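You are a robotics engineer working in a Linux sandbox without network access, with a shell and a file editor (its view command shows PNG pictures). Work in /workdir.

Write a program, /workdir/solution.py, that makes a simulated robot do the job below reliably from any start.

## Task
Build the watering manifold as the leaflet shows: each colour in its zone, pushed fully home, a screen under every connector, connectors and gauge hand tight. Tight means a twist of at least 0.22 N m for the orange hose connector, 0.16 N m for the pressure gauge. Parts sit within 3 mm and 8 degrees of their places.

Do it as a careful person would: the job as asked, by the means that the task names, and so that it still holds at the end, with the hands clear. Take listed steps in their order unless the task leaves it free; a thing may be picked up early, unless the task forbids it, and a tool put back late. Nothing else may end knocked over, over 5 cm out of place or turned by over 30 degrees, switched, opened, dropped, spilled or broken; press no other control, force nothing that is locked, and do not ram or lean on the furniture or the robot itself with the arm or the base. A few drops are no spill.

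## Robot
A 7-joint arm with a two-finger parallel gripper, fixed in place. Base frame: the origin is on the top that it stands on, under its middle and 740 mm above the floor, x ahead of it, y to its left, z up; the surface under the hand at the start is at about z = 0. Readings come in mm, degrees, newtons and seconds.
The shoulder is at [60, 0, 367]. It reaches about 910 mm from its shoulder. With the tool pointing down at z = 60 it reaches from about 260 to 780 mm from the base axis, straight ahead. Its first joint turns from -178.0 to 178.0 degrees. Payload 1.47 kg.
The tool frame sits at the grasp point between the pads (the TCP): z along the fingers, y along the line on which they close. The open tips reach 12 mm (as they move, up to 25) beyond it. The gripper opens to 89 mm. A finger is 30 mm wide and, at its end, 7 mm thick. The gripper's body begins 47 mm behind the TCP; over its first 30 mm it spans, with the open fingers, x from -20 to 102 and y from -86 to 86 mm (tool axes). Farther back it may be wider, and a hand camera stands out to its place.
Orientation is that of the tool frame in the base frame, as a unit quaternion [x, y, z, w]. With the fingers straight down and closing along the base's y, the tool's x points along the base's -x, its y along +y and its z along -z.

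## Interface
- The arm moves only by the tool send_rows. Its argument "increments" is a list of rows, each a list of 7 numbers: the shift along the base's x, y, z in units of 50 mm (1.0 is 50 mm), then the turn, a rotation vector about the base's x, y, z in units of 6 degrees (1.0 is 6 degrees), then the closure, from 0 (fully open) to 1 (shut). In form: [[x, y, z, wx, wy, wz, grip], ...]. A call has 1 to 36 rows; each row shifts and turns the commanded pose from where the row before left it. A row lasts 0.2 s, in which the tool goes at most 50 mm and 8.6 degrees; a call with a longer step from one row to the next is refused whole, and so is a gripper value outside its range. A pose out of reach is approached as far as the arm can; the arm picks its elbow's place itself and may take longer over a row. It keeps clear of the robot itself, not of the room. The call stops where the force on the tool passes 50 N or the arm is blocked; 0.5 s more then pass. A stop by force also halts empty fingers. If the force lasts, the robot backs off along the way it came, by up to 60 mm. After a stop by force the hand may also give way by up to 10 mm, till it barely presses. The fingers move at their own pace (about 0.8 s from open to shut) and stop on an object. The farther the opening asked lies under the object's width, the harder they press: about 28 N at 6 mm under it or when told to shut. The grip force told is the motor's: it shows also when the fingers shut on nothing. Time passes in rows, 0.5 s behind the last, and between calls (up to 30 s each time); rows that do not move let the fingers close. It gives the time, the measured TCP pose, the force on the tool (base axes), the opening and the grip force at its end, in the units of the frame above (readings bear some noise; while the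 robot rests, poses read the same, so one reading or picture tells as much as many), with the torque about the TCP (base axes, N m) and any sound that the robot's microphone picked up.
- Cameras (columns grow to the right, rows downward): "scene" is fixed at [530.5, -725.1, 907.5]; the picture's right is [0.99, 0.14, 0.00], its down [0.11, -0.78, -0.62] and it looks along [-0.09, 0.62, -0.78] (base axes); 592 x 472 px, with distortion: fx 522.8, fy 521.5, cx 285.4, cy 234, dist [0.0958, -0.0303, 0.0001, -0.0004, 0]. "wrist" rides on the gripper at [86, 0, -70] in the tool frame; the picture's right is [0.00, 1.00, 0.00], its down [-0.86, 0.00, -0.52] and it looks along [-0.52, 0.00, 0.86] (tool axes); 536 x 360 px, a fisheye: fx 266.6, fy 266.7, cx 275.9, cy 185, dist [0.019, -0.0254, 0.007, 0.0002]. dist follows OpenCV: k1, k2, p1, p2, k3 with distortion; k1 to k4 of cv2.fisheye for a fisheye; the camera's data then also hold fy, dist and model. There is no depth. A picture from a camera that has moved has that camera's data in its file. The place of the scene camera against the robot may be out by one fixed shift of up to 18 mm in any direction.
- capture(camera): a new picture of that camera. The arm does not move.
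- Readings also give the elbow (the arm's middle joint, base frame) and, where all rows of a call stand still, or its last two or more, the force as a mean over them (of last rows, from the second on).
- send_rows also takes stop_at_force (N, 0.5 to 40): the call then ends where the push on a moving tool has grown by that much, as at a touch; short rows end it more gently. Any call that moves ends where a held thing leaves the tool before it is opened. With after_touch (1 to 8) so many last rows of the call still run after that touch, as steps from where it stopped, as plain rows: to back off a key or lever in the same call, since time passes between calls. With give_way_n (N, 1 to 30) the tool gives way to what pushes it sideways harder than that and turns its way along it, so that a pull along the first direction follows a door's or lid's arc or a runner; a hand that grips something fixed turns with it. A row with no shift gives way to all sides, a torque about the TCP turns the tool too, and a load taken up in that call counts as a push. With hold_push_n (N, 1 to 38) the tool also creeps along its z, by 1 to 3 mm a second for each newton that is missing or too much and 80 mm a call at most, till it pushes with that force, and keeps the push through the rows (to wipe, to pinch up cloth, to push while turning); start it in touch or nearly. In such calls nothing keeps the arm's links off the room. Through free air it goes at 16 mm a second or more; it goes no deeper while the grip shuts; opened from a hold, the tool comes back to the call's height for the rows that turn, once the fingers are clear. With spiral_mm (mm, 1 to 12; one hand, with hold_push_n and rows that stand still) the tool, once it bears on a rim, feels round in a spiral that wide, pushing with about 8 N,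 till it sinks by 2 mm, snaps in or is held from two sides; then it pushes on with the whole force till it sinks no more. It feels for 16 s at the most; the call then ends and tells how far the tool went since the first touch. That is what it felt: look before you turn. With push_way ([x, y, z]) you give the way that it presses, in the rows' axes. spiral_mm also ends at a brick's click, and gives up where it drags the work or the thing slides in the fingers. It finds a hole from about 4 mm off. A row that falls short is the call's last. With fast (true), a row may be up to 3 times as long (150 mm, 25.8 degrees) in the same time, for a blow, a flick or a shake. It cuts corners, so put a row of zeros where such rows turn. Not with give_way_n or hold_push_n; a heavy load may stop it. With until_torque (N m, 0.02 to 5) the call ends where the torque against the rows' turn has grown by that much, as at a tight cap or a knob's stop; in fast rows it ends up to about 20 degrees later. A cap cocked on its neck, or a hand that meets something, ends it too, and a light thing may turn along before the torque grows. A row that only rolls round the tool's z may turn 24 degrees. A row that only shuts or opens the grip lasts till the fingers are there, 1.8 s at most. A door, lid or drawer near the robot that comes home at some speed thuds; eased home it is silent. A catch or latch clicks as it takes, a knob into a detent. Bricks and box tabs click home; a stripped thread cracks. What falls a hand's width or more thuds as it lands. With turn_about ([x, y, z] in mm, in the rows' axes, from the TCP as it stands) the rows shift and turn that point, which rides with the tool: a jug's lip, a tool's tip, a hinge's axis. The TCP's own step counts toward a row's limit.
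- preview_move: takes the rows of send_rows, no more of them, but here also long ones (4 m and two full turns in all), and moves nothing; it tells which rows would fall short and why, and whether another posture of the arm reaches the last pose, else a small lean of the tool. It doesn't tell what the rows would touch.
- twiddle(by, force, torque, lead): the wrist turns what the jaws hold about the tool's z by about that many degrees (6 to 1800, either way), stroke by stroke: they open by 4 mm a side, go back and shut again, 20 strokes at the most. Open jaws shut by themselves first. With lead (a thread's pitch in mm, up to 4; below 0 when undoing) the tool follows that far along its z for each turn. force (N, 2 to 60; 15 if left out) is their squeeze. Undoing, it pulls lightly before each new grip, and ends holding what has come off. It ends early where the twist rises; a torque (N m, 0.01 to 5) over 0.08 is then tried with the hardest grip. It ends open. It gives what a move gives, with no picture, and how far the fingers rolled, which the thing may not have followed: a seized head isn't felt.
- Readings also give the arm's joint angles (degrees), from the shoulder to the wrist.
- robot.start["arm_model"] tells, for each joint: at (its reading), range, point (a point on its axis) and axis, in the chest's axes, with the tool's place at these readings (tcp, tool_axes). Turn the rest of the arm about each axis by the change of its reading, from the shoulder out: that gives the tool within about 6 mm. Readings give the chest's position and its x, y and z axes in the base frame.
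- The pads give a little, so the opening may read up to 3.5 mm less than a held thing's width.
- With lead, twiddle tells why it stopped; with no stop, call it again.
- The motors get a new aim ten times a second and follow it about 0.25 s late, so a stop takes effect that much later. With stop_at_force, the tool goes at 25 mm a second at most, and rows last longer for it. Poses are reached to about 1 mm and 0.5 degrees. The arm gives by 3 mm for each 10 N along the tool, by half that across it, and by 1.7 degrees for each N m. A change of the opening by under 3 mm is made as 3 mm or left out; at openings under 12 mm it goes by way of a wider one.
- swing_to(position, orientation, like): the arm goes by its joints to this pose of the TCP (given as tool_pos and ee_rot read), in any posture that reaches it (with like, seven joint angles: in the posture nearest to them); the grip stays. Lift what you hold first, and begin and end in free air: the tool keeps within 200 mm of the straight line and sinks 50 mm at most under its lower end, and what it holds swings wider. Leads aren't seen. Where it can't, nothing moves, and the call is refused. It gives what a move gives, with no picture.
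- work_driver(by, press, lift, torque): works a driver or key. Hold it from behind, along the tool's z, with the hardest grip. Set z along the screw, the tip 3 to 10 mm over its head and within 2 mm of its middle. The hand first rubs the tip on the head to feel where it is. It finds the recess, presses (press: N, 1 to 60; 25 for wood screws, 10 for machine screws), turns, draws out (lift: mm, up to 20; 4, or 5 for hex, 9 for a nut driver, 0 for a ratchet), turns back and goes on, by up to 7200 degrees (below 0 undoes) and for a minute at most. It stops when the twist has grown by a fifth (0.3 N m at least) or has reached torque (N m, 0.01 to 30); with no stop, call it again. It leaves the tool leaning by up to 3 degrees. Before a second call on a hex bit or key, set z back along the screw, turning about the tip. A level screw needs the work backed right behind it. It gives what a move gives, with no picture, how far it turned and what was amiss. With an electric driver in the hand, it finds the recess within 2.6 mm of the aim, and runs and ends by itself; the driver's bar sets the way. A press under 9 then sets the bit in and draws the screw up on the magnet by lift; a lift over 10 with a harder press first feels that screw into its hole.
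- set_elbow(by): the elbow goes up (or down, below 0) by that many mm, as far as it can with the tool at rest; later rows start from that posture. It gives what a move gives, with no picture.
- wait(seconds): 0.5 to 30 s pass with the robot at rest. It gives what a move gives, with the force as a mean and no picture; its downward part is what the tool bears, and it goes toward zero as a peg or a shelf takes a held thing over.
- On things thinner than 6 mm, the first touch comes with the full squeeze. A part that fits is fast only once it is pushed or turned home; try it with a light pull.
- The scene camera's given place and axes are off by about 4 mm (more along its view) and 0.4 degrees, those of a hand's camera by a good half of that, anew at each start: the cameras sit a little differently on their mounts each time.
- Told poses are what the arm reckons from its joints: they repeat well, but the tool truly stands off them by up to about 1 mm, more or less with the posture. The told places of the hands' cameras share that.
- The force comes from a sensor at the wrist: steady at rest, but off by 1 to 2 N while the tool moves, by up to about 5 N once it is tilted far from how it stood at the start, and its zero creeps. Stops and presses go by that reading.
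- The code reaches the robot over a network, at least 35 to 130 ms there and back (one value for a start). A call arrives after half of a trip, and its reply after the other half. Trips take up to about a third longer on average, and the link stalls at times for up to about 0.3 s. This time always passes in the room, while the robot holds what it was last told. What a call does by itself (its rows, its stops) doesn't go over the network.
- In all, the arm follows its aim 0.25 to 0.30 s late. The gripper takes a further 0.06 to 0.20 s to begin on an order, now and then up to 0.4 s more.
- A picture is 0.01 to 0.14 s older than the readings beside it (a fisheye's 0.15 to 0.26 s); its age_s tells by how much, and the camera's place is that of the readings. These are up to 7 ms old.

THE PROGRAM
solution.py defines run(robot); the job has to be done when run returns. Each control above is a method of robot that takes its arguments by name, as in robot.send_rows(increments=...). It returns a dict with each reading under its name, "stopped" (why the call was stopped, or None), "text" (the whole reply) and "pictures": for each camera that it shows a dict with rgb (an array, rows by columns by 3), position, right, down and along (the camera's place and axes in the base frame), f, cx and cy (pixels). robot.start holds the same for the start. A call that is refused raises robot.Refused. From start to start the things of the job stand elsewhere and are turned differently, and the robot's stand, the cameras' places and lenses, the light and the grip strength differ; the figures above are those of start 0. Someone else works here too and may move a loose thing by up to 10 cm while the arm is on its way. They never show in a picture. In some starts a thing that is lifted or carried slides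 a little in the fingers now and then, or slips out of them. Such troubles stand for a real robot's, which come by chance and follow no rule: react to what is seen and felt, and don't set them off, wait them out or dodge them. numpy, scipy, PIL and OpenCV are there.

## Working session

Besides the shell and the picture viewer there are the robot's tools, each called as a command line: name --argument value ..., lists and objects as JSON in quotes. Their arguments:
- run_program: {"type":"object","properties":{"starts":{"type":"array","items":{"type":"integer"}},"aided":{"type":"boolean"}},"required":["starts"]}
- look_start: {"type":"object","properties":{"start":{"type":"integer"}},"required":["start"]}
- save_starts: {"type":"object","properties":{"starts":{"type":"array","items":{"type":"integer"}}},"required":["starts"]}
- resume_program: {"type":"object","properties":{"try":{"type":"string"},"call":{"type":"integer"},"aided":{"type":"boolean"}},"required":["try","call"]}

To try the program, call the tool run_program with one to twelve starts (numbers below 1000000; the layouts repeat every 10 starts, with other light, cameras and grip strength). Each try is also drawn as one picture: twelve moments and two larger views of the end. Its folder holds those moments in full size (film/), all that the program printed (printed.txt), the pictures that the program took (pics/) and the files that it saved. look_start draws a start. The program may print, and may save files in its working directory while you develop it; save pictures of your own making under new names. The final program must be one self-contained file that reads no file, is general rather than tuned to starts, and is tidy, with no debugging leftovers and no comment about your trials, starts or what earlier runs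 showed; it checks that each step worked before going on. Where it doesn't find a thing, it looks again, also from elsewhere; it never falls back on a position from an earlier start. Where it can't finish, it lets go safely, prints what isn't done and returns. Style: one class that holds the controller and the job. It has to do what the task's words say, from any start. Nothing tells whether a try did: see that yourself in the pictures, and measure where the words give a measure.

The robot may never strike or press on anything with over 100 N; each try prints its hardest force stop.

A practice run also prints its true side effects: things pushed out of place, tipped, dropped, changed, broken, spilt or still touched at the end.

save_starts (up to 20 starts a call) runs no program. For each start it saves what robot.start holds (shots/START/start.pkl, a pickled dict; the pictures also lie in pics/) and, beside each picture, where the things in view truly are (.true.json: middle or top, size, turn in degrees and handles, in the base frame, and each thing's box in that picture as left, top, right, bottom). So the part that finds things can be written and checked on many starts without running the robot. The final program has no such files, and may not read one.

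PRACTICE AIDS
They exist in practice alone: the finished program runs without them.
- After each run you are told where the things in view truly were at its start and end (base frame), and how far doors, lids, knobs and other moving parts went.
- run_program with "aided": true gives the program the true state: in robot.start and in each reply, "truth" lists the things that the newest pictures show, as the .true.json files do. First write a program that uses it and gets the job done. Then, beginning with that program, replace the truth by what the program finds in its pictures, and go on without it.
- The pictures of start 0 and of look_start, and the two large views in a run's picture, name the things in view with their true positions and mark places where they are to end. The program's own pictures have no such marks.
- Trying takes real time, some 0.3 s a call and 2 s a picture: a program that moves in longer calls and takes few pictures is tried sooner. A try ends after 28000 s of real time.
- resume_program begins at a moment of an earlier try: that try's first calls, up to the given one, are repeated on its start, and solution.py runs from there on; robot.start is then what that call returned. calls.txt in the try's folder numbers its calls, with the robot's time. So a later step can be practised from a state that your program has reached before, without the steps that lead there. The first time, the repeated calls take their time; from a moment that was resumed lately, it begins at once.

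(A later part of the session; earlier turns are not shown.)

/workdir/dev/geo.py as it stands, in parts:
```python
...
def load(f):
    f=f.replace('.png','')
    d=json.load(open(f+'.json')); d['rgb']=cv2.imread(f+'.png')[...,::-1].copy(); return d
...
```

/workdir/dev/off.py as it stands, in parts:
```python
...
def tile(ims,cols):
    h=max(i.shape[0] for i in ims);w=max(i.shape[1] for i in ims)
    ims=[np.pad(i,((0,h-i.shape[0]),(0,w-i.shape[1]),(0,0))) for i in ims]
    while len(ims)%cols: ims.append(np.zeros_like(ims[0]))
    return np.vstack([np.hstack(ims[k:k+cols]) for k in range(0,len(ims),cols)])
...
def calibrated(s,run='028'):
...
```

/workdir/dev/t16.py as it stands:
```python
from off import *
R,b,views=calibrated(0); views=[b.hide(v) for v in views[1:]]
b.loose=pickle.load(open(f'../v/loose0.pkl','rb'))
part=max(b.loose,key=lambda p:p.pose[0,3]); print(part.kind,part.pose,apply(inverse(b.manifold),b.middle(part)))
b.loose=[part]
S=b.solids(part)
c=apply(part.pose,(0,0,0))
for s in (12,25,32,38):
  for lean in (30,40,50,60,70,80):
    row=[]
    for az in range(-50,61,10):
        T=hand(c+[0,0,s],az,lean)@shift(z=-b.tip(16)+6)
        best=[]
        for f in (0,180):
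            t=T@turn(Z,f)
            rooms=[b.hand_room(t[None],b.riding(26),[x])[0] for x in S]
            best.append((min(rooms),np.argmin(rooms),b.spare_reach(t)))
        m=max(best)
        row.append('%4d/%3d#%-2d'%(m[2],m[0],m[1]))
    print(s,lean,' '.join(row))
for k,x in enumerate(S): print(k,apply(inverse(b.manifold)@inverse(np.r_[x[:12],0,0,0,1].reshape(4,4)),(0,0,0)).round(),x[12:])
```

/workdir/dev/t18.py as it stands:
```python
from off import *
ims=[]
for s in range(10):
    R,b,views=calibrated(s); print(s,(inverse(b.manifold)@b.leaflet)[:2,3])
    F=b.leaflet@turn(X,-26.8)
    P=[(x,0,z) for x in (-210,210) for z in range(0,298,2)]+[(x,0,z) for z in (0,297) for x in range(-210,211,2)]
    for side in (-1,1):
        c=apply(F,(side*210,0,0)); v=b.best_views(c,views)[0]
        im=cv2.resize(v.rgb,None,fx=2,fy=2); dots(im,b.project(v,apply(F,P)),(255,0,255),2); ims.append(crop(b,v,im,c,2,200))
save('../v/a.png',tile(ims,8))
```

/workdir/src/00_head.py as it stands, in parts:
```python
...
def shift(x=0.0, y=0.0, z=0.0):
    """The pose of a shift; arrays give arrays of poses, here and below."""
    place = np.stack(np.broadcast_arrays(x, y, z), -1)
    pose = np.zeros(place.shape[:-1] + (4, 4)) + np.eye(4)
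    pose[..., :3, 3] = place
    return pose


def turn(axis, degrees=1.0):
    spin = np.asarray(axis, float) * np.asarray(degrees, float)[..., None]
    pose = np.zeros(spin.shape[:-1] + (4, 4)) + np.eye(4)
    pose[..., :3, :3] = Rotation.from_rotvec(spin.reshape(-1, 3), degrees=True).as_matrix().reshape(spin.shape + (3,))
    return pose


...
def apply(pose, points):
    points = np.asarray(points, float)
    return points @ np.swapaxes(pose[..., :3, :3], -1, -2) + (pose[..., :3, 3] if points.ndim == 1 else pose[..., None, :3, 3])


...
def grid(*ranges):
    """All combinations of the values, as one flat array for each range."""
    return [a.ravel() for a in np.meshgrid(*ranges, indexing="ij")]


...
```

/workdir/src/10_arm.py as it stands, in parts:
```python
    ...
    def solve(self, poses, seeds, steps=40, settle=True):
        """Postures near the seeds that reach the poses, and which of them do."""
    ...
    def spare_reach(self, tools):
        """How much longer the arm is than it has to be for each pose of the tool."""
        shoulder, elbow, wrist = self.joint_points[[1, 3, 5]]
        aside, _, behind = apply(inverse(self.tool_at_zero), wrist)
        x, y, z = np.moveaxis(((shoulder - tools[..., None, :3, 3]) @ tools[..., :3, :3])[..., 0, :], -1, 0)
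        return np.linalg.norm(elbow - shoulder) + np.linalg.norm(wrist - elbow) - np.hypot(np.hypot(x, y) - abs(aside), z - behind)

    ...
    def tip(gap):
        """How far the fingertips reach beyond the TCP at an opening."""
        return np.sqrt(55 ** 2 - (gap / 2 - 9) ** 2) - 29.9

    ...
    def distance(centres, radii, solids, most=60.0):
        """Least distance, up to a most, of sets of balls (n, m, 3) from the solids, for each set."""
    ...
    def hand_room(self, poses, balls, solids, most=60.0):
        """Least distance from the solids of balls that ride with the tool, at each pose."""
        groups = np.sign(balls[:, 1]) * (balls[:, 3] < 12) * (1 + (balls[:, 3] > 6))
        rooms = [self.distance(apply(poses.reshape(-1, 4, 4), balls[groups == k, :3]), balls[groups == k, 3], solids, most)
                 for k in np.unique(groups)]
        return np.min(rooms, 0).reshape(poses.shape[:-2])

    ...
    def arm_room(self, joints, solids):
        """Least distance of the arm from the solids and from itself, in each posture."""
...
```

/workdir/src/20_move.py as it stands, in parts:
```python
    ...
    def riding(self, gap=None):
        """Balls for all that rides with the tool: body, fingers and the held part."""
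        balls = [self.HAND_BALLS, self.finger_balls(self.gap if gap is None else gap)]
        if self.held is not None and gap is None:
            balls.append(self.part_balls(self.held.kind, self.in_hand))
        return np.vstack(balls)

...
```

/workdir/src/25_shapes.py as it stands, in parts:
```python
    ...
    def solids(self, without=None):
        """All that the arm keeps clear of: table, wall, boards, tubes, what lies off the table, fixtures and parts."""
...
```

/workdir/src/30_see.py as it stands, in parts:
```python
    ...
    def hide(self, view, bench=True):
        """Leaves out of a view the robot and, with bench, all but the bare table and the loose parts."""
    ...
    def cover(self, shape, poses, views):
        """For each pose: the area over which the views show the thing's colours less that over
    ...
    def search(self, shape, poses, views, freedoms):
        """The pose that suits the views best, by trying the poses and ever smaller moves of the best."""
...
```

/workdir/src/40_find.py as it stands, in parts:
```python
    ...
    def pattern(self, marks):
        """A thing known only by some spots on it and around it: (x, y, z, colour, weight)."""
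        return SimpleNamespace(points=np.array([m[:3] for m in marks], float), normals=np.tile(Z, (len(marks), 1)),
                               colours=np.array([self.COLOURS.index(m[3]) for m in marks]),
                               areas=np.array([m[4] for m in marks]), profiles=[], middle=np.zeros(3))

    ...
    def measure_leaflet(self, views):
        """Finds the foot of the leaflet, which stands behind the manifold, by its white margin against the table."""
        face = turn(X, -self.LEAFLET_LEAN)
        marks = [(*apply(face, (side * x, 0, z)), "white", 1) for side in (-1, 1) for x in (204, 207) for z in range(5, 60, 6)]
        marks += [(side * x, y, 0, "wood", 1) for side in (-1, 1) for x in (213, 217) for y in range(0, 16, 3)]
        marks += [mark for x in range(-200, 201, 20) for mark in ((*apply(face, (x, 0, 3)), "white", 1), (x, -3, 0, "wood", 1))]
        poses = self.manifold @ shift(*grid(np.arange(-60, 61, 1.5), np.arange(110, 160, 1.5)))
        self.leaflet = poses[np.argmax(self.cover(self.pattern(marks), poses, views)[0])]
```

View /workdir/v/a.png

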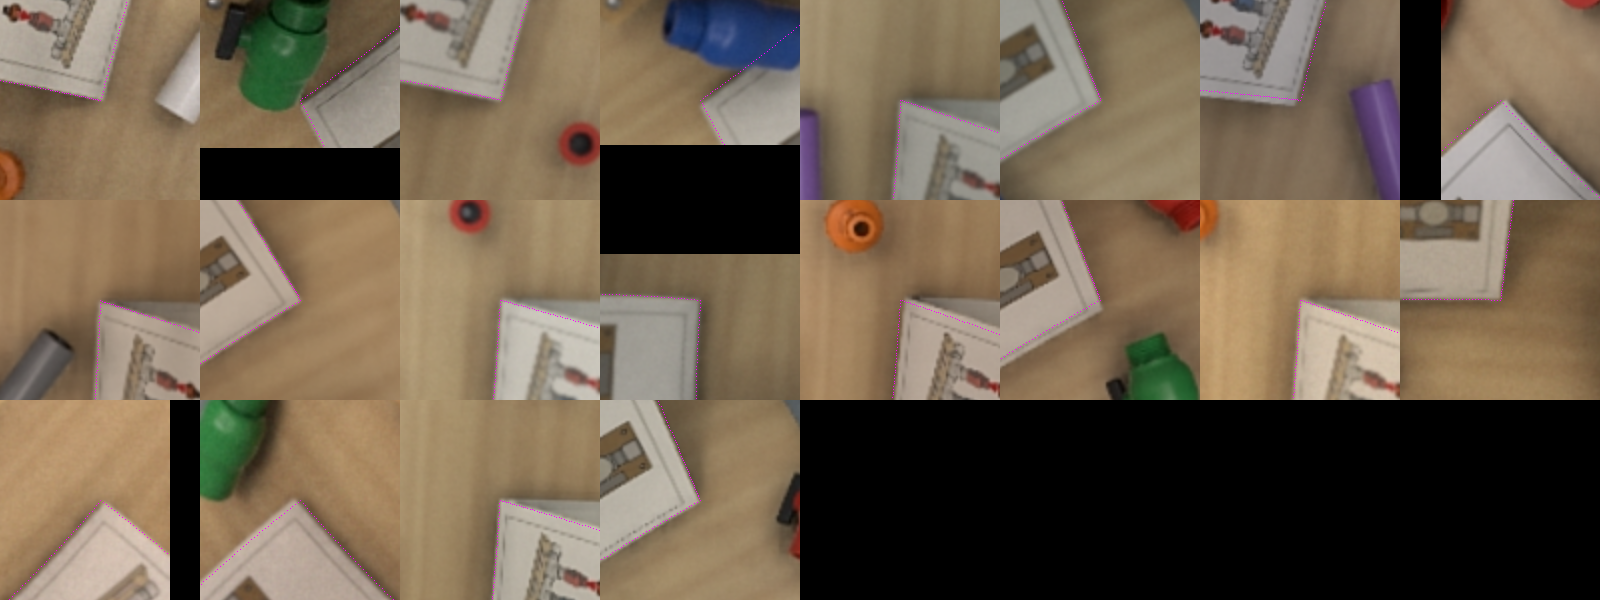

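```bash
cd /workdir && export OMP_NUM_THREADS=1 OPENBLAS_NUM_THREADS=1 && python3 - <<'E'
p='src/40_find.py'; s=open(p).read()
s=s.replace('''        poses = self.manifold @ shift(*grid(np.arange(-60, 61, 1.5), np.arange(110, 160, 1.5)))
        self.leaflet = poses[np.argmax(self.cover(self.pattern(marks), poses, views)[0])]
''','''        x, y, turned = grid(np.arange(-60, 61, 5), np.arange(110, 160, 4), np.arange(-5, 5.1, 1))
        self.leaflet = self.search(self.pattern(marks), self.manifold @ shift(x, y) @ turn(Z, turned), views,
                                   lambda pose: np.diag([3, 3, 0, 0, 0, 0.7]))
''')
open(p,'w').write(s)
E
cd dev; sed -i 's/print(s,(inverse(b.manifold)@b.leaflet)\[:2,3\])/print(s,b.between(np.eye(4),inverse(b.manifold)@b.leaflet))/' t18.py; python3 t18.py; python3 t16.py | head -24
```

```text
0 [  0.   134.49   0.     0.     0.     0.15]
1 [  0.62 134.66   0.     0.     0.     0.06]
2 [  1.04 134.08   0.     0.     0.     0.04]
3 [-21.96 125.36   0.     0.     0.    -0.85]
4 [  1.59 134.47   0.     0.     0.     0.07]
5 [-18.02 137.23   0.     0.     0.    -0.22]
6 [ -1.15 130.57   0.     0.     0.    -1.25]
7 [  1.11 134.61   0.     0.     0.     0.12]
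8 [ -1.81 133.94   0.     0.     0.     0.15]
9 [  1.56 134.48   0.     0.     0.     0.17]
connector [[   0.67   -0.74    0.    873.12]
 [   0.74    0.67    0.   -121.28]
 [   0.      0.      1.     -0.14]
 [   0.      0.      0.      1.  ]] [263.51 195.51  14.38]
12 30  -23/-42#21  -11/-35#21   -2/-36#21    2/-35#21    4/-25#21    3/-22#21    0/-22#21   -8/-17#21  -19/ -8#21  -33/ -1#21  -51/  0#0   -70/  0#0 
12 40   -8/-39#21    5/-40#21   15/-35#21   21/-34#21   23/-22#21   22/-27#21   17/-21#21    9/-12#21   -3/ -8#21  -21/ -2#21  -43/ -1#0   -68/ -1#0 
12 50    0/-47#21   15/-42#21   25/-31#21   29/-35#21   29/-21#21   29/-29#21   27/-20#21   19/-10#21    5/ -9#21  -14/ -3#21  -40/ -2#0   -70/ -2#0 
12 60    2/-34#21   19/-40#21   28/-35#21   29/-38#21   24/-22#21   27/-29#21   29/-18#21   23/ -8#21    8/-10#21  -13/ -3#0   -42/ -3#0   -76/ -3#0 
12 70    0/-25#21   19/-47#21   28/-43#21   28/-38#21   20/-26#21   26/-28#21   29/-19#21   23/-10#8     6/-11#21  -18/ -9#0   -50/ -9#0   -87/-11#6 
12 80   -8/-28#0    12/-34#21   25/-37#21   29/-31#21   29/-32#21   29/-28#0    27/-28#0    17/-36#8    -1/-28#0   -28/-28#0   -62/-28#0  -101/-28#0 
25 30  -20/-41#21   -8/-32#21    0/-39#21    5/-29#21    7/-20#21    6/-24#21    2/-20#21   -5/-11#21  -16/ -6#21  -31/ -1#21  -48/  2#21  -68/  9#21
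25 40   -5/-40#21    9/-34#21   19/-40#21   25/-28#21   27/-23#21   26/-25#21   21/-15#21   12/ -8#21    0/ -8#21  -18/ -1#21  -40/  5#21  -65/ 11#0 
25 50    3/-46#21   20/-41#21   29/-37#21   34/-29#21   34/-24#21   34/-23#21   31/-13#21   23/-10#21    9/ -9#21  -11/ -1#21  -37/  7#21  -67/ 10#0 
25 60    7/-40#21   24/-39#21   33/-32#21   34/-32#21   30/-24#21   33/-23#21   34/-12#21   28/-10#21   13/-10#21   -9/  0#21  -38/  9#21  -72/  9#0 
25 70    4/-31#21   24/-46#21   33/-38#21   33/-37#21   24/-21#21   31/-25#21   34/-13#21   28/-10#21   11/-11#21  -13/ -1#21  -45/  3#0   -82/  1#6 
25 80   -3/-25#21   18/-40#21   30/-41#21   35/-37#21   34/-26#21   34/-29#21   33/-16#21   23/-29#8     4/-16#8   -23/-15#0   -57/-15#0   -96/-17#6 
32 30  -19/-38#21   -7/-35#21    1/-36#21    7/-26#21    9/-23#21    8/-24#21    3/-17#21   -4/ -8#21  -15/ -6#21  -29/ -1#21  -47/  3#21  -67/ 10#21
32 40   -3/-43#21   11/-31#21   21/-37#21   27/-25#21   29/-27#21   28/-22#21   23/-12#21   14/-11#21    1/ -7#21  -16/ -1#21  -38/  6#21  -64/ 15#21
32 50    5/-43#21   22/-38#21   32/-40#21   36/-26#21   37/-27#21   37/-20#21   34/-10#21   25/-13#21   11/ -7#21   -9/  0#21  -35/  9#21  -65/ 17#0 
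32 60    9/-43#21   27/-42#21   36/-35#21   37/-29#21   33/-26#21   36/-20#21   37/ -9#21   30/-13#21   15/ -7#21   -7/  1#21  -36/ 11#21  -71/ 16#0 
32 70    7/-34#21   26/-43#21   36/-34#21   36/-34#21   26/-25#21   34/-22#21   37/-10#21   30/-13#21   14/ -9#21  -11/  0#21  -43/ 10#0   -80/  8#6 
32 80    0/-25#21   21/-42#21   33/-44#21   37/-40#21   36/-23#21   37/-25#21   35/-13#21   25/-24#8     6/-13#8   -20/ -8#0   -54/ -8#0   -94/-10#6 
38 30  -18/-35#21   -5/-38#21    3/-33#21    8/-23#21   10/-24#21    9/-22#21    5/-14#21   -2/ -8#21  -14/ -6#21  -28/ -1#21  -46/  4#21  -66/ 12#21
38 40   -2/-44#21   12/-34#21   22/-34#21   28/-22#21   30/-29#21   29/-19#21   25/ -9#21   16/-11#21    2/ -6#21  -15/  0#21  -37/  8#21  -63/ 16#21
```

```bash
cd /workdir/dev && export OMP_NUM_THREADS=1 OPENBLAS_NUM_THREADS=1 && cat > t16.py <<'E'
from off import *
R,b,views=calibrated(0); views=[b.hide(v) for v in views[1:]]
b.loose=pickle.load(open(f'../v/loose0.pkl','rb'))
part=max(b.loose,key=lambda p:p.pose[0,3])
b.loose=[part]
S=b.solids(part)
c=apply(part.pose,(0,0,0))
s,lean,az,roll,off=grid((28,36),np.arange(20,81,5),np.arange(-10,61,3),np.arange(0,360,10),(-10,0,10))
T=shift(c[0],c[1],s)@turn(Z,az)@turn(Y,180-lean)@turn(Z,roll)@shift(off,0,-b.tip(16)+4)
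reach=b.spare_reach(T); k=np.flatnonzero(reach>0); 
room=b.hand_room(T[k],b.riding(24),S,20); tilt=np.degrees(np.arcsin(np.abs(T[k,2,1])))
for lo in range(0,60,5):
    m=np.flatnonzero((tilt>=lo)&(tilt<lo+5))
    for minr in (1,8):
        mm=m[reach[k[m]]>minr]; j=mm[np.argmax(room[mm])]; i=k[j]
        balls=b.riding(24); d=[b.distance(apply(T[i],x[None,:3])[None],x[3],S)[0] for x in balls]
        q,ok=b.solve(np.tile(T[i],(20,1,1)),np.random.normal([0,40,0,60,0,30,0],[10,20,30,20,55,45,90],(20,7)))
        print(lo,'room %.1f reach %.1f'%(room[j],reach[i]),s[i],lean[i],az[i],roll[i],off[i],balls[np.argmin(d)],ok.sum(), b.arm_room(q[ok],S).max() if ok.any() else None)
print(b.joint_points,b.joint_axes,b.low,b.high,b.tool_at_zero)
E
python3 t16.py; cat x_carve.py | head -40; ls ../v | head -80
```

```text
0 room 0.0 reach 2.6 36 45 35 0 10 [ -5.    39.   -34.98  11.  ] 10 60.0
0 room -2.0 reach 8.6 36 45 32 0 10 [ -5.    39.   -34.98  11.  ] 13 60.0
5 room 2.0 reach 1.3 36 45 35 170 -10 [  5.   -39.   -34.98  11.  ] 12 58.21534729003906
5 room 0.0 reach 10.8 36 50 32 170 -10 [  5.   -39.   -34.98  11.  ] 14 49.209014892578125
10 room 2.0 reach 6.0 36 45 32 160 -10 [  5.   -39.   -34.98  11.  ] 12 59.619781494140625
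10 room 0.0 reach 11.6 36 45 29 160 -10 [  5.   -39.   -34.98  11.  ] 14 59.76518249511719
15 room 5.0 reach 1.2 36 75 35 200 10 [ -5.   -39.   -34.98  11.  ] 6 -6.703887939453125
15 room 2.0 reach 11.2 36 70 32 200 10 [ -5.   -39.   -34.98  11.  ] 10 14.658790588378906
20 room 7.0 reach 2.1 36 30 5 230 10 [   2.  -22. -100.   37.] 16 60.0
20 room 4.0 reach 8.5 36 40 26 320 10 [ -5.    39.   -34.98  11.  ] 14 60.0
25 room 17.0 reach 1.2 36 35 20 240 10 [  4. -32. -66.  26.] 16 60.0
25 room 13.0 reach 10.2 36 35 11 240 10 [  4. -32. -66.  26.] 16 60.0
30 room 20.0 reach 5.1 36 35 17 250 10 [-36.   0. -88.  24.] 17 60.0
30 room 17.0 reach 8.2 36 35 14 250 10 [-36.   0. -88.  24.] 18 60.0
35 room 20.0 reach 14.1 36 40 17 250 10 [-14.    18.    24.02   1.  ] 17 60.0
35 room 20.0 reach 14.1 36 40 17 250 10 [-14.    18.    24.02   1.  ] 14 60.0
40 room 20.0 reach 11.8 36 40 20 270 10 [-14.    18.    24.02   1.  ] 16 60.0
40 room 20.0 reach 11.8 36 40 20 270 10 [-14.    18.    24.02   1.  ] 13 60.0
45 room 20.0 reach 22.2 36 45 17 270 10 [-14.    18.    24.02   1.  ] 15 60.0
45 room 20.0 reach 22.2 36 45 17 270 10 [-14.    18.    24.02   1.  ] 17 60.0
50 room 19.0 reach 27.2 36 50 17 270 10 [-14.    18.    24.02   1.  ] 9 56.413475036621094
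50 room 19.0 reach 27.2 36 50 17 270 10 [-14.    18.    24.02   1.  ] 14 56.5667724609375
55 room 18.0 reach 30.4 36 55 17 270 10 [ -5.    39.   -34.98  11.  ] 13 53.407310485839844
55 room 18.0 reach 30.4 36 55 17 270 10 [ -5.    39.   -34.98  11.  ] 15 53.39525604248047
[[  60.2     0.1   367.3 ]
 [  60.2     0.1   367.3 ]
 [  60.19    0.06  660.36]
 [ 112.66    0.12  660.38]
 [  35.16    0.08 1002.96]
 [  35.16    0.08 1002.96]
 [ -40.83    0.15 1099.91]] [[ 0.  0.  1.]
 [ 0.  1.  0.]
 [-0.  0.  1.]
 [ 0.  1. -0.]
 [-0. -0.  1.]
 [ 0.  1.  0.]
 [-0.  0.  1.]] [-175. -116. -175.   -3. -175.  -95. -175.] [175. 118. 175. 181. 175. 178. 175.] [[  -1.     -0.     -0.    -40.82]
 [   0.     -1.      0.      0.15]
 [  -0.      0.      1.   1249.71]
 [   0.      0.      0.      1.  ]]
np.set_printoptions(precision=2, suppress=True, linewidth=200)
def run(robot):
    b=Builder(); b.robot=robot; b.learn_arm()
    M=shift(550,-73,0)@turn(Z,-45)
    S=[b.solid(shift(0,0,-500),(3e3,3e3,580)),b.solid(M@shift(0,850,0),(3e3,500,3e3)),
       b.solid(M@shift(-400,240,0),(650,110,270)),b.solid(shift(0,50,50),(135,185,50)),b.solid(shift(-90,180,500),(0,0,500),40),b.solid(shift(60,0,150),(0,0,100),63)]
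    rng=np.random.default_rng(1); q=np.array(robot.start['joint angles'])
    cam=robot.start['pictures']['scene']; A=np.array([cam['right'],cam['down'],cam['along']])
    balls=np.vstack([b.HAND_BALLS,b.finger_balls(88)])
    n=0
    for it in range(4000):
        t=np.clip(q+rng.normal(0,1,(200,7))*[25,20,45,25,60,35,70],b.low+12,b.high-12)
        mv,T=b.links(t)
        pts=np.stack([(mv[:,3]@[112,0,660,1.])[:,:3],(mv[:,4]@[35,0,1002,1.])[:,:3],T[:,:3,3]],1)
        c=(pts-cam['position'])@A.T; uv=c[...,:2]/c[...,2:]*cam['f']+[cam['cx'],cam['cy']]
        vis=((uv[...,0]>40)&(uv[...,0]<550)&(uv[...,1]>35)&(uv[...,1]<440)).all(1)
        if n==0: vis=uv[:,2,1]>0
        for k in np.nonzero(vis)[0][:6]:
            line=q+np.linspace(0,1,16)[1:,None]*(t[k]-q)
            if b.arm_room(line,S[:3]).min()>55 and b.arm_room(line,S[3:]).min()>15 and b.hand_room(b.links(line)[1],balls,S).min()>40: break
        else: continue
        try:
            r=robot.swing_to(position=T[k,:3,3].tolist(),orientation=Rotation.from_matrix(T[k,:3,:3]).as_quat().tolist(),like=t[k].tolist())
        except robot.Refused as e:
            print('REF',q,t[k],e); continue
        q=np.array(r['joint angles']); print(r['clock'],'dq',q-t[k],'dp',r['tool_pos']-T[k,:3,3],r['stopped'])
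        if n==0: print(r['text'])
        robot.wait(seconds=.5)
        p=robot.capture(camera='scene')['pictures']['scene']
        np.savez(f'c{n:02d}.npz',rgb=p['rgb'],q=q); n+=1
        if n>=46: break
    # repeatability of small steps
    for d in [0,0,0,.2,.2,.2,.2,-.2,-.2,-.2,-.2,1,-1,1,-1,0,0,10,-10,10,-10]:
        r=robot.send_rows(increments=[[d/50,0,0,0,0,0,0]]); print(d,r['tool_pos'],r['ee_rot'],r['contact_force'],r['clock'])
a.png
b.png
cal028_0.pkl
cal028_1.pkl
cal028_2.pkl
cal028_3.pkl
cal028_4.pkl
cal028_5.pkl
cal028_6.pkl
cal028_7.pkl
cal028_8.pkl
cal028_9.pkl
cal029_0.pkl
cal029_4.pkl
cal029_5.pkl
cal029_7.pkl
carve.npz
close0.pkl
close4.pkl
close5.pkl
close7.pkl
loose0.pkl
loose1.pkl
loose2.pkl
loose3.pkl
loose4.pkl
loose5.pkl
loose6.pkl
loose7.pkl
loose8.pkl
loose9.pkl
```

```bash
cd /workdir/runs && for r in $(ls -d 0[12]*_start* | grep -v 028 | grep -v 029); do echo "$r $(grep -c . $r/printed.txt) $(grep -o 'until_torque' $r/solution.py | wc -l)"; done | tr '\n' ';'; echo; awk '/^def run\(robot\)/{p=1} p' 026*/solution.py | cut -c1-220; cut -c1-200 026*/printed.txt | tail -60
```

```text
010_start2 27 0;011_start2 23 0;012_start2 30 0;013_start2 45 0;014_start2 22 0;015_start2 22 1;016_start2 36 1;017_start2 120 1;018_start2 27 1;019_start2 28 0;020_start2 56 1;021_start2 41 1;022_start2 23 1;023_start2 12 0;024_start2 14 0;025_start2 25 0;026_start2 23 0;027_start2 21 0;
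def run(robot):
    b=Builder(robot,shift(460,63,-2)@turn(Z,180))
    b.open_to(45); b.send([[0,0,0,0,0,20]]*9); h=heading(-b.pose[:3,0]); t=hand([580,63,177.5],h); b.glide(t); b.trim(t)
    for o in (dict(by=60,force=20,torque=0.3,lead=2),dict(by=60,force=60,torque=0.45,lead=2),dict(by=90,force=60,torque=0.45,lead=4)):
        r=b.note(robot.twiddle(**o)); b.aim=b.pose.copy(); b.show(str(o)); yaws(b,'conn','valve','riser')
    b.open_to(45); b.glide(t); b.trim(t)
    for d in (5,7,9,11):
        b.open_to(0); b.glide(t@shift(y=d))
        for k in range(2):
            b.send([[0,0,0,0,0,-3]]*4)
            print('side',d,'T',b.reply['torque'],'F',b.force,b.pose[:3,3],b.reply.get('heard')); yaws(b,'conn','valve','riser')
        b.glide(hand([580,63,177.5],heading(-b.pose[:3,0]))); b.open_to(45); b.glide(t); b.trim(t)
    yaws(b,'conn','valve','riser')
{'by': 60, 'force': 20, 'torque': 0.3, 'lead': 2} t 406.4 [579.1, 63.0, 176.8] F [-0.9, -0.4, -0.3] T [0.08, -0.11, 0.0] gap 51.1 0.0 [('fingers rolled', 60.0), ('strokes', 1)] 
       [('conn', 15.0, 150.0, 1), ('valve', 101.0, 94.0, 1), ('riser', 89.0, 51.0, 0)]
{'by': 60, 'force': 60, 'torque': 0.45, 'lead': 2} t 413.5 [579.3, 63.3, 176.5] F [-1.1, -0.5, -0.3] T [0.09, -0.15, 0.0] gap 51.1 0.0 [('fingers rolled', 60.0), ('strokes', 1)] 
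       [('conn', -45.0, 150.0, 0), ('valve', 42.0, 94.0, 0), ('riser', 89.0, 51.0, 0)]
{'by': 90, 'force': 60, 'torque': 0.45, 'lead': 4} t 421.8 [579.6, 63.4, 176.5] F [-0.9, -0.2, -0.1] T [0.03, -0.11, 0.01] gap 51.1 0.0 [('fingers rolled', 90.0), ('strokes', 2)] 
       [('conn', -135.0, 150.0, 0), ('valve', -48.0, 94.0, 0), ('riser', 89.0, 51.0, 0)]
side 5 T [0.2, -0.14, 0.2] F [-3.8  4.   3.3] [580.9  61.4 176.5] None
       [('conn', -134.0, 150.0, 2), ('valve', -46.0, 94.0, 2), ('riser', 89.0, 51.0, 0)]
side 5 T [0.2, -0.13, 0.14] F [-3.7  4.   3.5] [580.9  61.4 176.5] None
       [('conn', -134.0, 150.0, 2), ('valve', -46.0, 94.0, 2), ('riser', 89.0, 51.0, 0)]
side 7 T [0.4, -0.01, 0.03] F [-7.7  7.3  7.9] [581.9  61.4 177.9] None
       [('conn', 1.0, 150.0, 2), ('valve', -46.0, 94.0, 2), ('riser', 89.0, 51.0, 0)]
side 7 T [0.31, -0.03, 0.03] F [-8.1  7.6  8.1] [582.1  60.9 177.6] None
       [('conn', -11.0, 150.0, 2), ('valve', -46.0, 94.0, 2), ('riser', 89.0, 51.0, 0)]
side 9 T [0.03, -0.12, -0.01] F [-1.3  0.4 -0.3] [581.4  61.7 177.6] None
       [('conn', -11.0, 150.0, 2), ('valve', -46.0, 94.0, 2), ('riser', 89.0, 51.0, 0)]
side 9 T [0.04, -0.15, -0.01] F [-1.6  0.3 -0.3] [581.4  61.7 177.6] None
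       [('conn', -11.0, 150.0, 2), ('valve', -46.0, 94.0, 2), ('riser', 89.0, 51.0, 0)]
side 11 T [0.24, 0.18, 0.03] F [-17.   13.9   4. ] [582.   60.7 177.4] None
       [('conn', 13.0, 150.0, 3), ('valve', -45.0, 94.0, 3), ('riser', 89.0, 51.0, 0)]
side 11 T [0.28, 0.21, 0.03] F [-16.9  13.7   4.1] [582.   60.6 177.4] None
       [('conn', 13.0, 150.0, 3), ('valve', -45.0, 94.0, 3), ('riser', 89.0, 51.0, 0)]
       [('conn', 27.0, 151.0, 2), ('valve', -45.0, 94.0, 2), ('riser', 89.0, 51.0, 0)]
```

```bash
cd /workdir/runs && for r in 020 021 027; do echo "== $r"; awk '/^def run\(robot\)/{p=1} p' $r*/solution.py | cut -c1-240; cut -c1-210 $r*/printed.txt | tail -26; done
```

```text
== 020
def run(robot):
    b=Builder(robot,shift(460,63,-2)@turn(Z,180))
    b.extra.append(b.solid(shift(500,63,100),(0,0,28),14))
    b.extra.append(b.solid(shift(580,63,130),(0,0,63),20))
    b.open_to(60); b.glide(shift(z=50)@b.aim)
    g,u=hover(b,'gauge',lambda t:[hand([*t['centre'][:2],-2+b.tip(49)+22],a) for a in range(0,360,45)],opening=70)
    b.glide(g); b.trim(g); b.open_to(0); b.show('shut'); b.glide(shift(z=80)@g); tr(b,'gauge')
    b.in_hand=inverse(g)@shift(*g[:2,3],-2); b.held=P
    T=[hand([340,63,70+b.tip(49)+22],a) for a in range(0,360,20)]
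    i=b.go([[shift(z=z)@t for z in (40,10,-10)]+[t@turn(Z,a) for a in range(20,241,20)] for t in T]); t=T[i]
    b.glide(shift(z=6)@t); b.trim(shift(z=6)@t); tr(b,'gauge')
    b.line(shift(z=-15)@t,step=1,stop_at_force=3); b.show('touch %.1f'%(b.pose[2,3]-t[2,3])); tr(b,'gauge')
    for k in range(12):
        h0=b.joints[6]; z0=b.pose[2,3]
        s=b.send([[0]*6]*2+[[0,0,0,0,0,-12]]*20,hold_push_n=4,until_torque=0.1); print('dz %.1f'%(b.pose[2,3]-t[2,3]),b.reply['clock'],b.force,b.reply['torque'],b.joints.round(),s,end=''); yaws(b,'gauge',near=(340,63))
        if s: break
        b.open_to(62); z=b.pose[2,3]; b.send([[0,0,0,0,0,20]]*12); b.trim(shift(z=z-t[2,3])@t); b.open_to(0)
    for k in range(40):
        b.send([[0,0,0,0,0,-2]]); print(k,b.reply['torque'][2],b.reply.get('heard'),'%.1f'%heading(b.pose[:3,0]),end=''); yaws(b,'gauge',near=(340,63))
        if b.reply.get('heard'): break
14 0.55 None 70.8       []
15 0.56 None 68.6       []
16 0.47 None 66.7       []
17 0.41 None 64.8       []
18 0.71 None 62.9       []
19 0.65 None 61.1       []
20 0.63 None 58.9       []
21 0.03 None 55.9       []
22 0.01 None 53.7       []
23 0.01 None 51.8       []
24 0.01 None 50.1       []
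25 0.01 None 47.8       []
26 0.01 None 46.1       []
27 -0.01 None 43.9       []
28 -0.01 None 42.1       []
29 0.0 None 39.8       []
30 0.01 None 38.1       []
31 0.01 None 35.7       []
32 0.0 None 34.0       []
33 0.02 None 32.0       []
34 0.0 None 29.8       []
35 0.01 None 27.9       []
36 0.01 None 26.1       []
37 0.01 None 23.9       []
38 0.01 None 21.9       []
39 0.02 None 19.9       []
== 021
def run(robot):
    b=Builder(robot,shift(460,63,-2)@turn(Z,180))
    u=tr(b,'gauge'); c=np.array(u['centre']); print(b.pose, apply(inverse(b.pose),c))
    for a in (3,-3):
        b.glide(shift(*c)@turn(b.pose[:3,1],a)@shift(*-c)@b.aim); v=tr(b,'gauge')
        if v['tilt']<3: break
        b.glide(shift(*c)@turn(b.pose[:3,1],-a)@shift(*-c)@b.aim)
    b.glide(shift(340-v['centre'][0],63-v['centre'][1],0)@b.aim); u=tr(b,'gauge')
    t=shift(z=70+21.5-u['centre'][2])@b.aim
    b.line(shift(z=-15)@t,step=1,stop_at_force=3); b.show('touch %.1f'%(b.pose[2,3]-t[2,3])); tr(b,'gauge')
    for k in range(12):
        s=b.send([[0]*6]*2+[[0,0,0,0,0,-12]]*20,hold_push_n=4,until_torque=0.08); print('dz %.1f'%(b.pose[2,3]-t[2,3]),b.reply['clock'],b.force,b.reply['torque'],b.joints.round(),s,end=''); yaws(b,'gauge',near=(340,63))
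        if s: break
        if k==0:
            b.send([[0,0,3,0,0,0]]); b.show('pull')
            if b.force[2]>-2: return
            b.send([[0,0,-3,0,0,0]])
        b.open_to(62); z=b.pose[2,3]; b.send([[0,0,0,0,0,20]]*12); b.trim(hand([340,63,z],heading(-b.pose[:3,0]))); b.open_to(0)
    for k in range(24):
        b.send([[0,0,0,0,0,-2]]); print(k,b.reply['torque'][2],b.reply.get('heard'),'%.1f'%heading(b.pose[:3,0]),end=''); yaws(b,'gauge',near=(340,63))
        if b.reply.get('heard'): break
dz -10.5 492.5 [-3.4 -3.   4.2] [0.07, -0.1, 0.04] [  4.  -1.   9. 166.   0.  16. 152.] None       [('gauge', 130.0, 60.0, 0)]
dz -11.1 505.3 [-1.  -0.8  0.4] [0.08, -0.13, -0.01] [  6.  -1.   7. 166.  -1.  15.  50.] stopped in row 15: the torque grew by the amount asked; the commanded pose is now the measured one       [('gauge', -7.0
0 0.04 None -38.4       [('gauge', -9.0, 60.0, 0)]
1 0.03 None -40.6       [('gauge', -11.0, 60.0, 0)]
2 0.03 None -42.8       [('gauge', -13.0, 60.0, 0)]
3 0.02 None -44.7       [('gauge', -15.0, 60.0, 0)]
4 0.03 None -46.7       [('gauge', -17.0, 60.0, 0)]
5 0.03 None -48.5       [('gauge', -19.0, 60.0, 0)]
6 0.02 None -50.7       [('gauge', -21.0, 60.0, 0)]
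7 0.05 None -52.6       [('gauge', -23.0, 60.0, 0)]
8 0.04 None -54.5       [('gauge', -25.0, 60.0, 0)]
9 0.04 None -56.7       [('gauge', -27.0, 60.0, 0)]
10 0.02 None -58.7       [('gauge', -29.0, 60.0, 0)]
11 0.03 None -60.7       [('gauge', -31.0, 60.0, 0)]
12 0.01 None -62.7       [('gauge', -33.0, 60.0, 0)]
13 0.02 None -64.7       [('gauge', -35.0, 60.0, 0)]
14 0.02 None -66.6       [('gauge', -37.0, 60.0, 0)]
15 0.02 None -68.5       [('gauge', -39.0, 60.0, 0)]
16 0.03 None -70.4       [('gauge', -41.0, 60.0, 0)]
17 0.02 None -72.6       [('gauge', -43.0, 60.0, 0)]
18 0.02 None -74.6       [('gauge', -45.0, 60.0, 0)]
19 0.02 None -76.8       [('gauge', -47.0, 60.0, 0)]
20 0.03 None -78.7       [('gauge', -49.0, 60.0, 0)]
21 0.04 None -80.6       [('gauge', -51.0, 60.0, 0)]
22 0.03 None -82.5       [('gauge', -53.0, 60.0, 0)]
23 0.03 None -84.7       [('gauge', -55.0, 60.0, 0)]
== 027
def run(robot):
    b=Builder(robot,shift(460,63,-2)@turn(Z,180))
    b.open_to(45); b.send([[0,0,0,0,0,20]]*9); h=heading(-b.pose[:3,0]); t=hand([580,63,177.5],h); b.glide(t); b.trim(t)
    for d,dz in ((6,0),(8,0),(10,0),(12,0),(8,4)):
        b.open_to(0); b.glide(t@shift(y=d,z=dz))
        for k in range(2):
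            b.send([[0,0,0,0,0,-3]]*4)
            print('side',d,'T',b.reply['torque'],'F',b.force,b.pose[:3,3],b.reply.get('heard')); yaws(b,'conn','valve','riser')
        b.glide(hand([580,63,177.5],heading(-b.pose[:3,0]))); b.open_to(45); b.glide(t); b.trim(t)
    yaws(b,'conn','valve','riser')
side 6 T [0.27, 0.01, 0.18] F [-3.7  5.4 -0.2] [581.3  61.  177.5] None
       [('conn', 63.0, 150.0, 2), ('valve', 149.0, 94.0, 2), ('riser', 89.0, 51.0, 0)]
side 6 T [0.32, -0.01, 0.21] F [-4.3  4.9 -0.2] [581.3  60.9 177.4] None
       [('conn', 51.0, 150.0, 2), ('valve', 137.0, 94.0, 2), ('riser', 89.0, 51.0, 0)]
side 8 T [0.41, -0.01, 0.17] F [-3.1  6.  -0.2] [581.2  61.3 176.7] None
       [('conn', 39.0, 150.0, 2), ('valve', 126.0, 94.0, 2), ('riser', 89.0, 51.0, 0)]
side 8 T [0.38, -0.02, 0.19] F [-3.   5.9 -0.1] [581.5  61.1 176.5] None
       [('conn', 27.0, 150.0, 2), ('valve', 114.0, 94.0, 2), ('riser', 89.0, 51.0, 0)]
side 10 T [0.46, 0.21, 0.21] F [-8.3  7.9  4.3] [582.4  61.3 177.8] None
       [('conn', 16.0, 150.0, 2), ('valve', 108.0, 93.0, 2), ('riser', 89.0, 51.0, 0)]
side 10 T [0.52, 0.13, 0.2] F [-5.8  7.7  3.1] [582.4  61.1 177.8] None
       [('conn', 4.0, 150.0, 2), ('valve', 96.0, 93.0, 2), ('riser', 89.0, 51.0, 0)]
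side 12 T [0.37, 0.15, 0.31] F [-11.5   9.3   6. ] [581.5  60.6 177.8] None
       [('conn', 0.0, 149.0, 3), ('valve', 95.0, 93.0, 3), ('riser', 89.0, 51.0, 0)]
side 12 T [0.26, 0.09, 0.27] F [-8.2 10.4  4.5] [582.6  60.9 177.6] None
       [('conn', -3.0, 149.0, 3), ('valve', 92.0, 93.0, 3), ('riser', 89.0, 51.0, 0)]
side 8 T [0.23, 0.15, 0.21] F [-10.2   5.1   9. ] [581.8  61.2 177.9] None
       [('conn', -13.0, 149.0, 3), ('valve', 83.0, 93.0, 3), ('riser', 89.0, 51.0, 0)]
side 8 T [0.31, 0.01, 0.27] F [-6.8  5.3  7.4] [583.5  61.2 177.6] None
       [('conn', -17.0, 149.0, 3), ('valve', 79.0, 93.0, 3), ('riser', 89.0, 51.0, 0)]
       [('conn', -18.0, 150.0, 2), ('valve', 79.0, 93.0, 2), ('riser', 89.0, 51.0, 0)]
```

```bash
cd /workdir/runs && for r in 022 025; do echo "== $r"; awk '/^def run\(robot\)/{p=1} p' $r*/solution.py | cut -c1-240; cut -c1-210 $r*/printed.txt | tail -26; done
```

```text
== 022
def run(robot):
    b=Builder(robot,shift(460,63,-2)@turn(Z,180))
    for k in range(12):
        b.open_to(62); z=b.pose[2,3]; n=int((b.joints[6]+100)/20); b.send([[0,0,0,0,0,20]]*n); b.trim(hand([340,63,z],heading(-b.pose[:3,0]))); b.open_to(0)
        s=b.send([[0,0,-1.41*8/360,0,0,-8]]*30,until_torque=0.13); print('z %.1f'%(b.pose[2,3]),b.reply['clock'],b.force,b.reply['torque'],b.joints.round(),s,end=''); yaws(b,'gauge',near=(340,63))
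        if s: break
    for k in range(22):
        b.send([[0,0,0,0,0,-3]]); print(k,b.reply['torque'][2],b.reply.get('heard'),'%.1f'%heading(b.pose[:3,0]),end='')
        if k%3==0: yaws(b,'gauge',near=(340,63))
        else: print()
        if b.reply.get('heard'): break
z 103.5 534.8 [-0.8  0.1 -0.2] [0.04, -0.1, -0.2] [  9.  -1.   4. 166.  -0.  15. -42.] stopped in row 7: the torque grew by the amount asked; the commanded pose is now the measured one       [('gauge', -96.0, 5
0 0.2 None 53.2       [('gauge', -98.0, 59.0, 0)]
1 0.25 None 50.1
2 0.28 None 47.2
3 0.28 None 44.1       [('gauge', -107.0, 59.0, 0)]
4 0.29 None 41.0
5 0.97 None 39.3
6 0.82 None 36.2       [('gauge', -110.0, 59.0, 0)]
7 0.7 None 32.8
8 0.65 None 29.8
9 0.57 None 26.7       [('gauge', -110.0, 59.0, 0)]
10 0.79 None 24.0
11 0.91 None 21.4
12 0.74 None 17.9       [('gauge', -110.0, 59.0, 0)]
13 0.74 None 14.8
14 0.65 None 11.8
15 0.55 None 8.7       [('gauge', -110.0, 59.0, 0)]
16 0.72 None 6.1
17 0.85 None 3.1
18 0.8 None -0.1       [('gauge', -110.0, 59.0, 0)]
19 0.76 None -2.9
20 0.53 None -6.5
21 0.59 None -9.1       [('gauge', -110.0, 59.0, 0)]
== 025
def run(robot):
    b=Builder(robot,shift(460,63,-2)@turn(Z,180))
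    b.open_to(45); b.send([[0,0,0,0,0,20]]*12); h=heading(-b.pose[:3,0]); t=hand([580,63,192.5],h); b.glide(t); b.trim(t)
    for rate,n,push,gw in ((4,6,25,1),(4,6,36,1),(4,6,36,0),(4,6,38,0)):
        b.open_to(0)
        o=dict(hold_push_n=push); b.send(np.zeros((12,6)),**o,**(dict(give_way_n=1) if gw else {})); b.show('pressed')
        for k in range(3):
            b.send([[0,0,0,0,0,-rate]]*(n//2),**o)
            print('rate',rate,'push',push,'T',b.reply['torque'],'F',b.force,b.pose[:3,3],b.gap); yaws(b,'conn','valve','riser')
        b.glide(hand([580,63,b.pose[2,3]],heading(-b.pose[:3,0]))); b.open_to(45); b.glide(t); b.trim(t)
pressed t 402.9 [580.1, 63.8, 192.8] F [-2.1, -0.6, 23.9] T [0.07, -0.25, 0.0] gap 17.2 28.2 [] 
rate 4 push 25 T [-0.1, -0.34, 0.25] F [-0.7 -0.3 23.1] [580.2  63.6 192.7] 17.2
       [('conn', 64.0, 150.0, 0), ('valve', 153.0, 94.0, 0), ('riser', 89.0, 51.0, 0)]
rate 4 push 25 T [-0.26, -0.27, 0.27] F [-1.4 -1.4 24.9] [580.4  63.5 192.7] 17.2
       [('conn', 52.0, 150.0, 0), ('valve', 142.0, 94.0, 0), ('riser', 89.0, 51.0, 0)]
rate 4 push 25 T [-0.29, -0.29, 0.29] F [-1.2 -1.1 25.1] [580.2  63.4 192.7] 17.2
       [('conn', 39.0, 150.0, 0), ('valve', 130.0, 94.0, 0), ('riser', 89.0, 51.0, 0)]
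pressed t 417.1 [579.6, 62.9, 169.2] F [0.2, 0.0, 32.0] T [0.03, -0.2, -0.01] gap 34.4 28.3 [] 
rate 4 push 36 T [0.06, -0.16, 0.35] F [-2.  -0.6 36. ] [579.5  63.  168.9] 34.4
       [('conn', 29.0, 150.0, 0), ('valve', 120.0, 94.0, 0), ('riser', 89.0, 51.0, 0)]
rate 4 push 36 T [0.08, -0.39, 0.33] F [-2.7 -0.7 36. ] [579.8  63.  168.8] 34.4
       [('conn', 17.0, 150.0, 0), ('valve', 108.0, 94.0, 0), ('riser', 89.0, 51.0, 0)]
rate 4 push 36 T [0.04, -0.49, 0.4] F [-3.4 -0.8 35.7] [579.7  62.9 168.7] 34.4
       [('conn', 5.0, 150.0, 0), ('valve', 96.0, 94.0, 0), ('riser', 89.0, 51.0, 0)]
Traceback (most recent call last):
  File "solution.py", line 454, in run
    b.glide(hand([580,63,b.pose[2,3]],heading(-b.pose[:3,0]))); b.open_to(45); b.glide(t); b.trim(t)
                                                                               ~~~~~~~^^^
  File "solution.py", line 230, in glide
    raise Setback(stopped)
<run_path>.Setback: stopped in row 3: the held thing left the tool; the commanded pose is now the measured one
```

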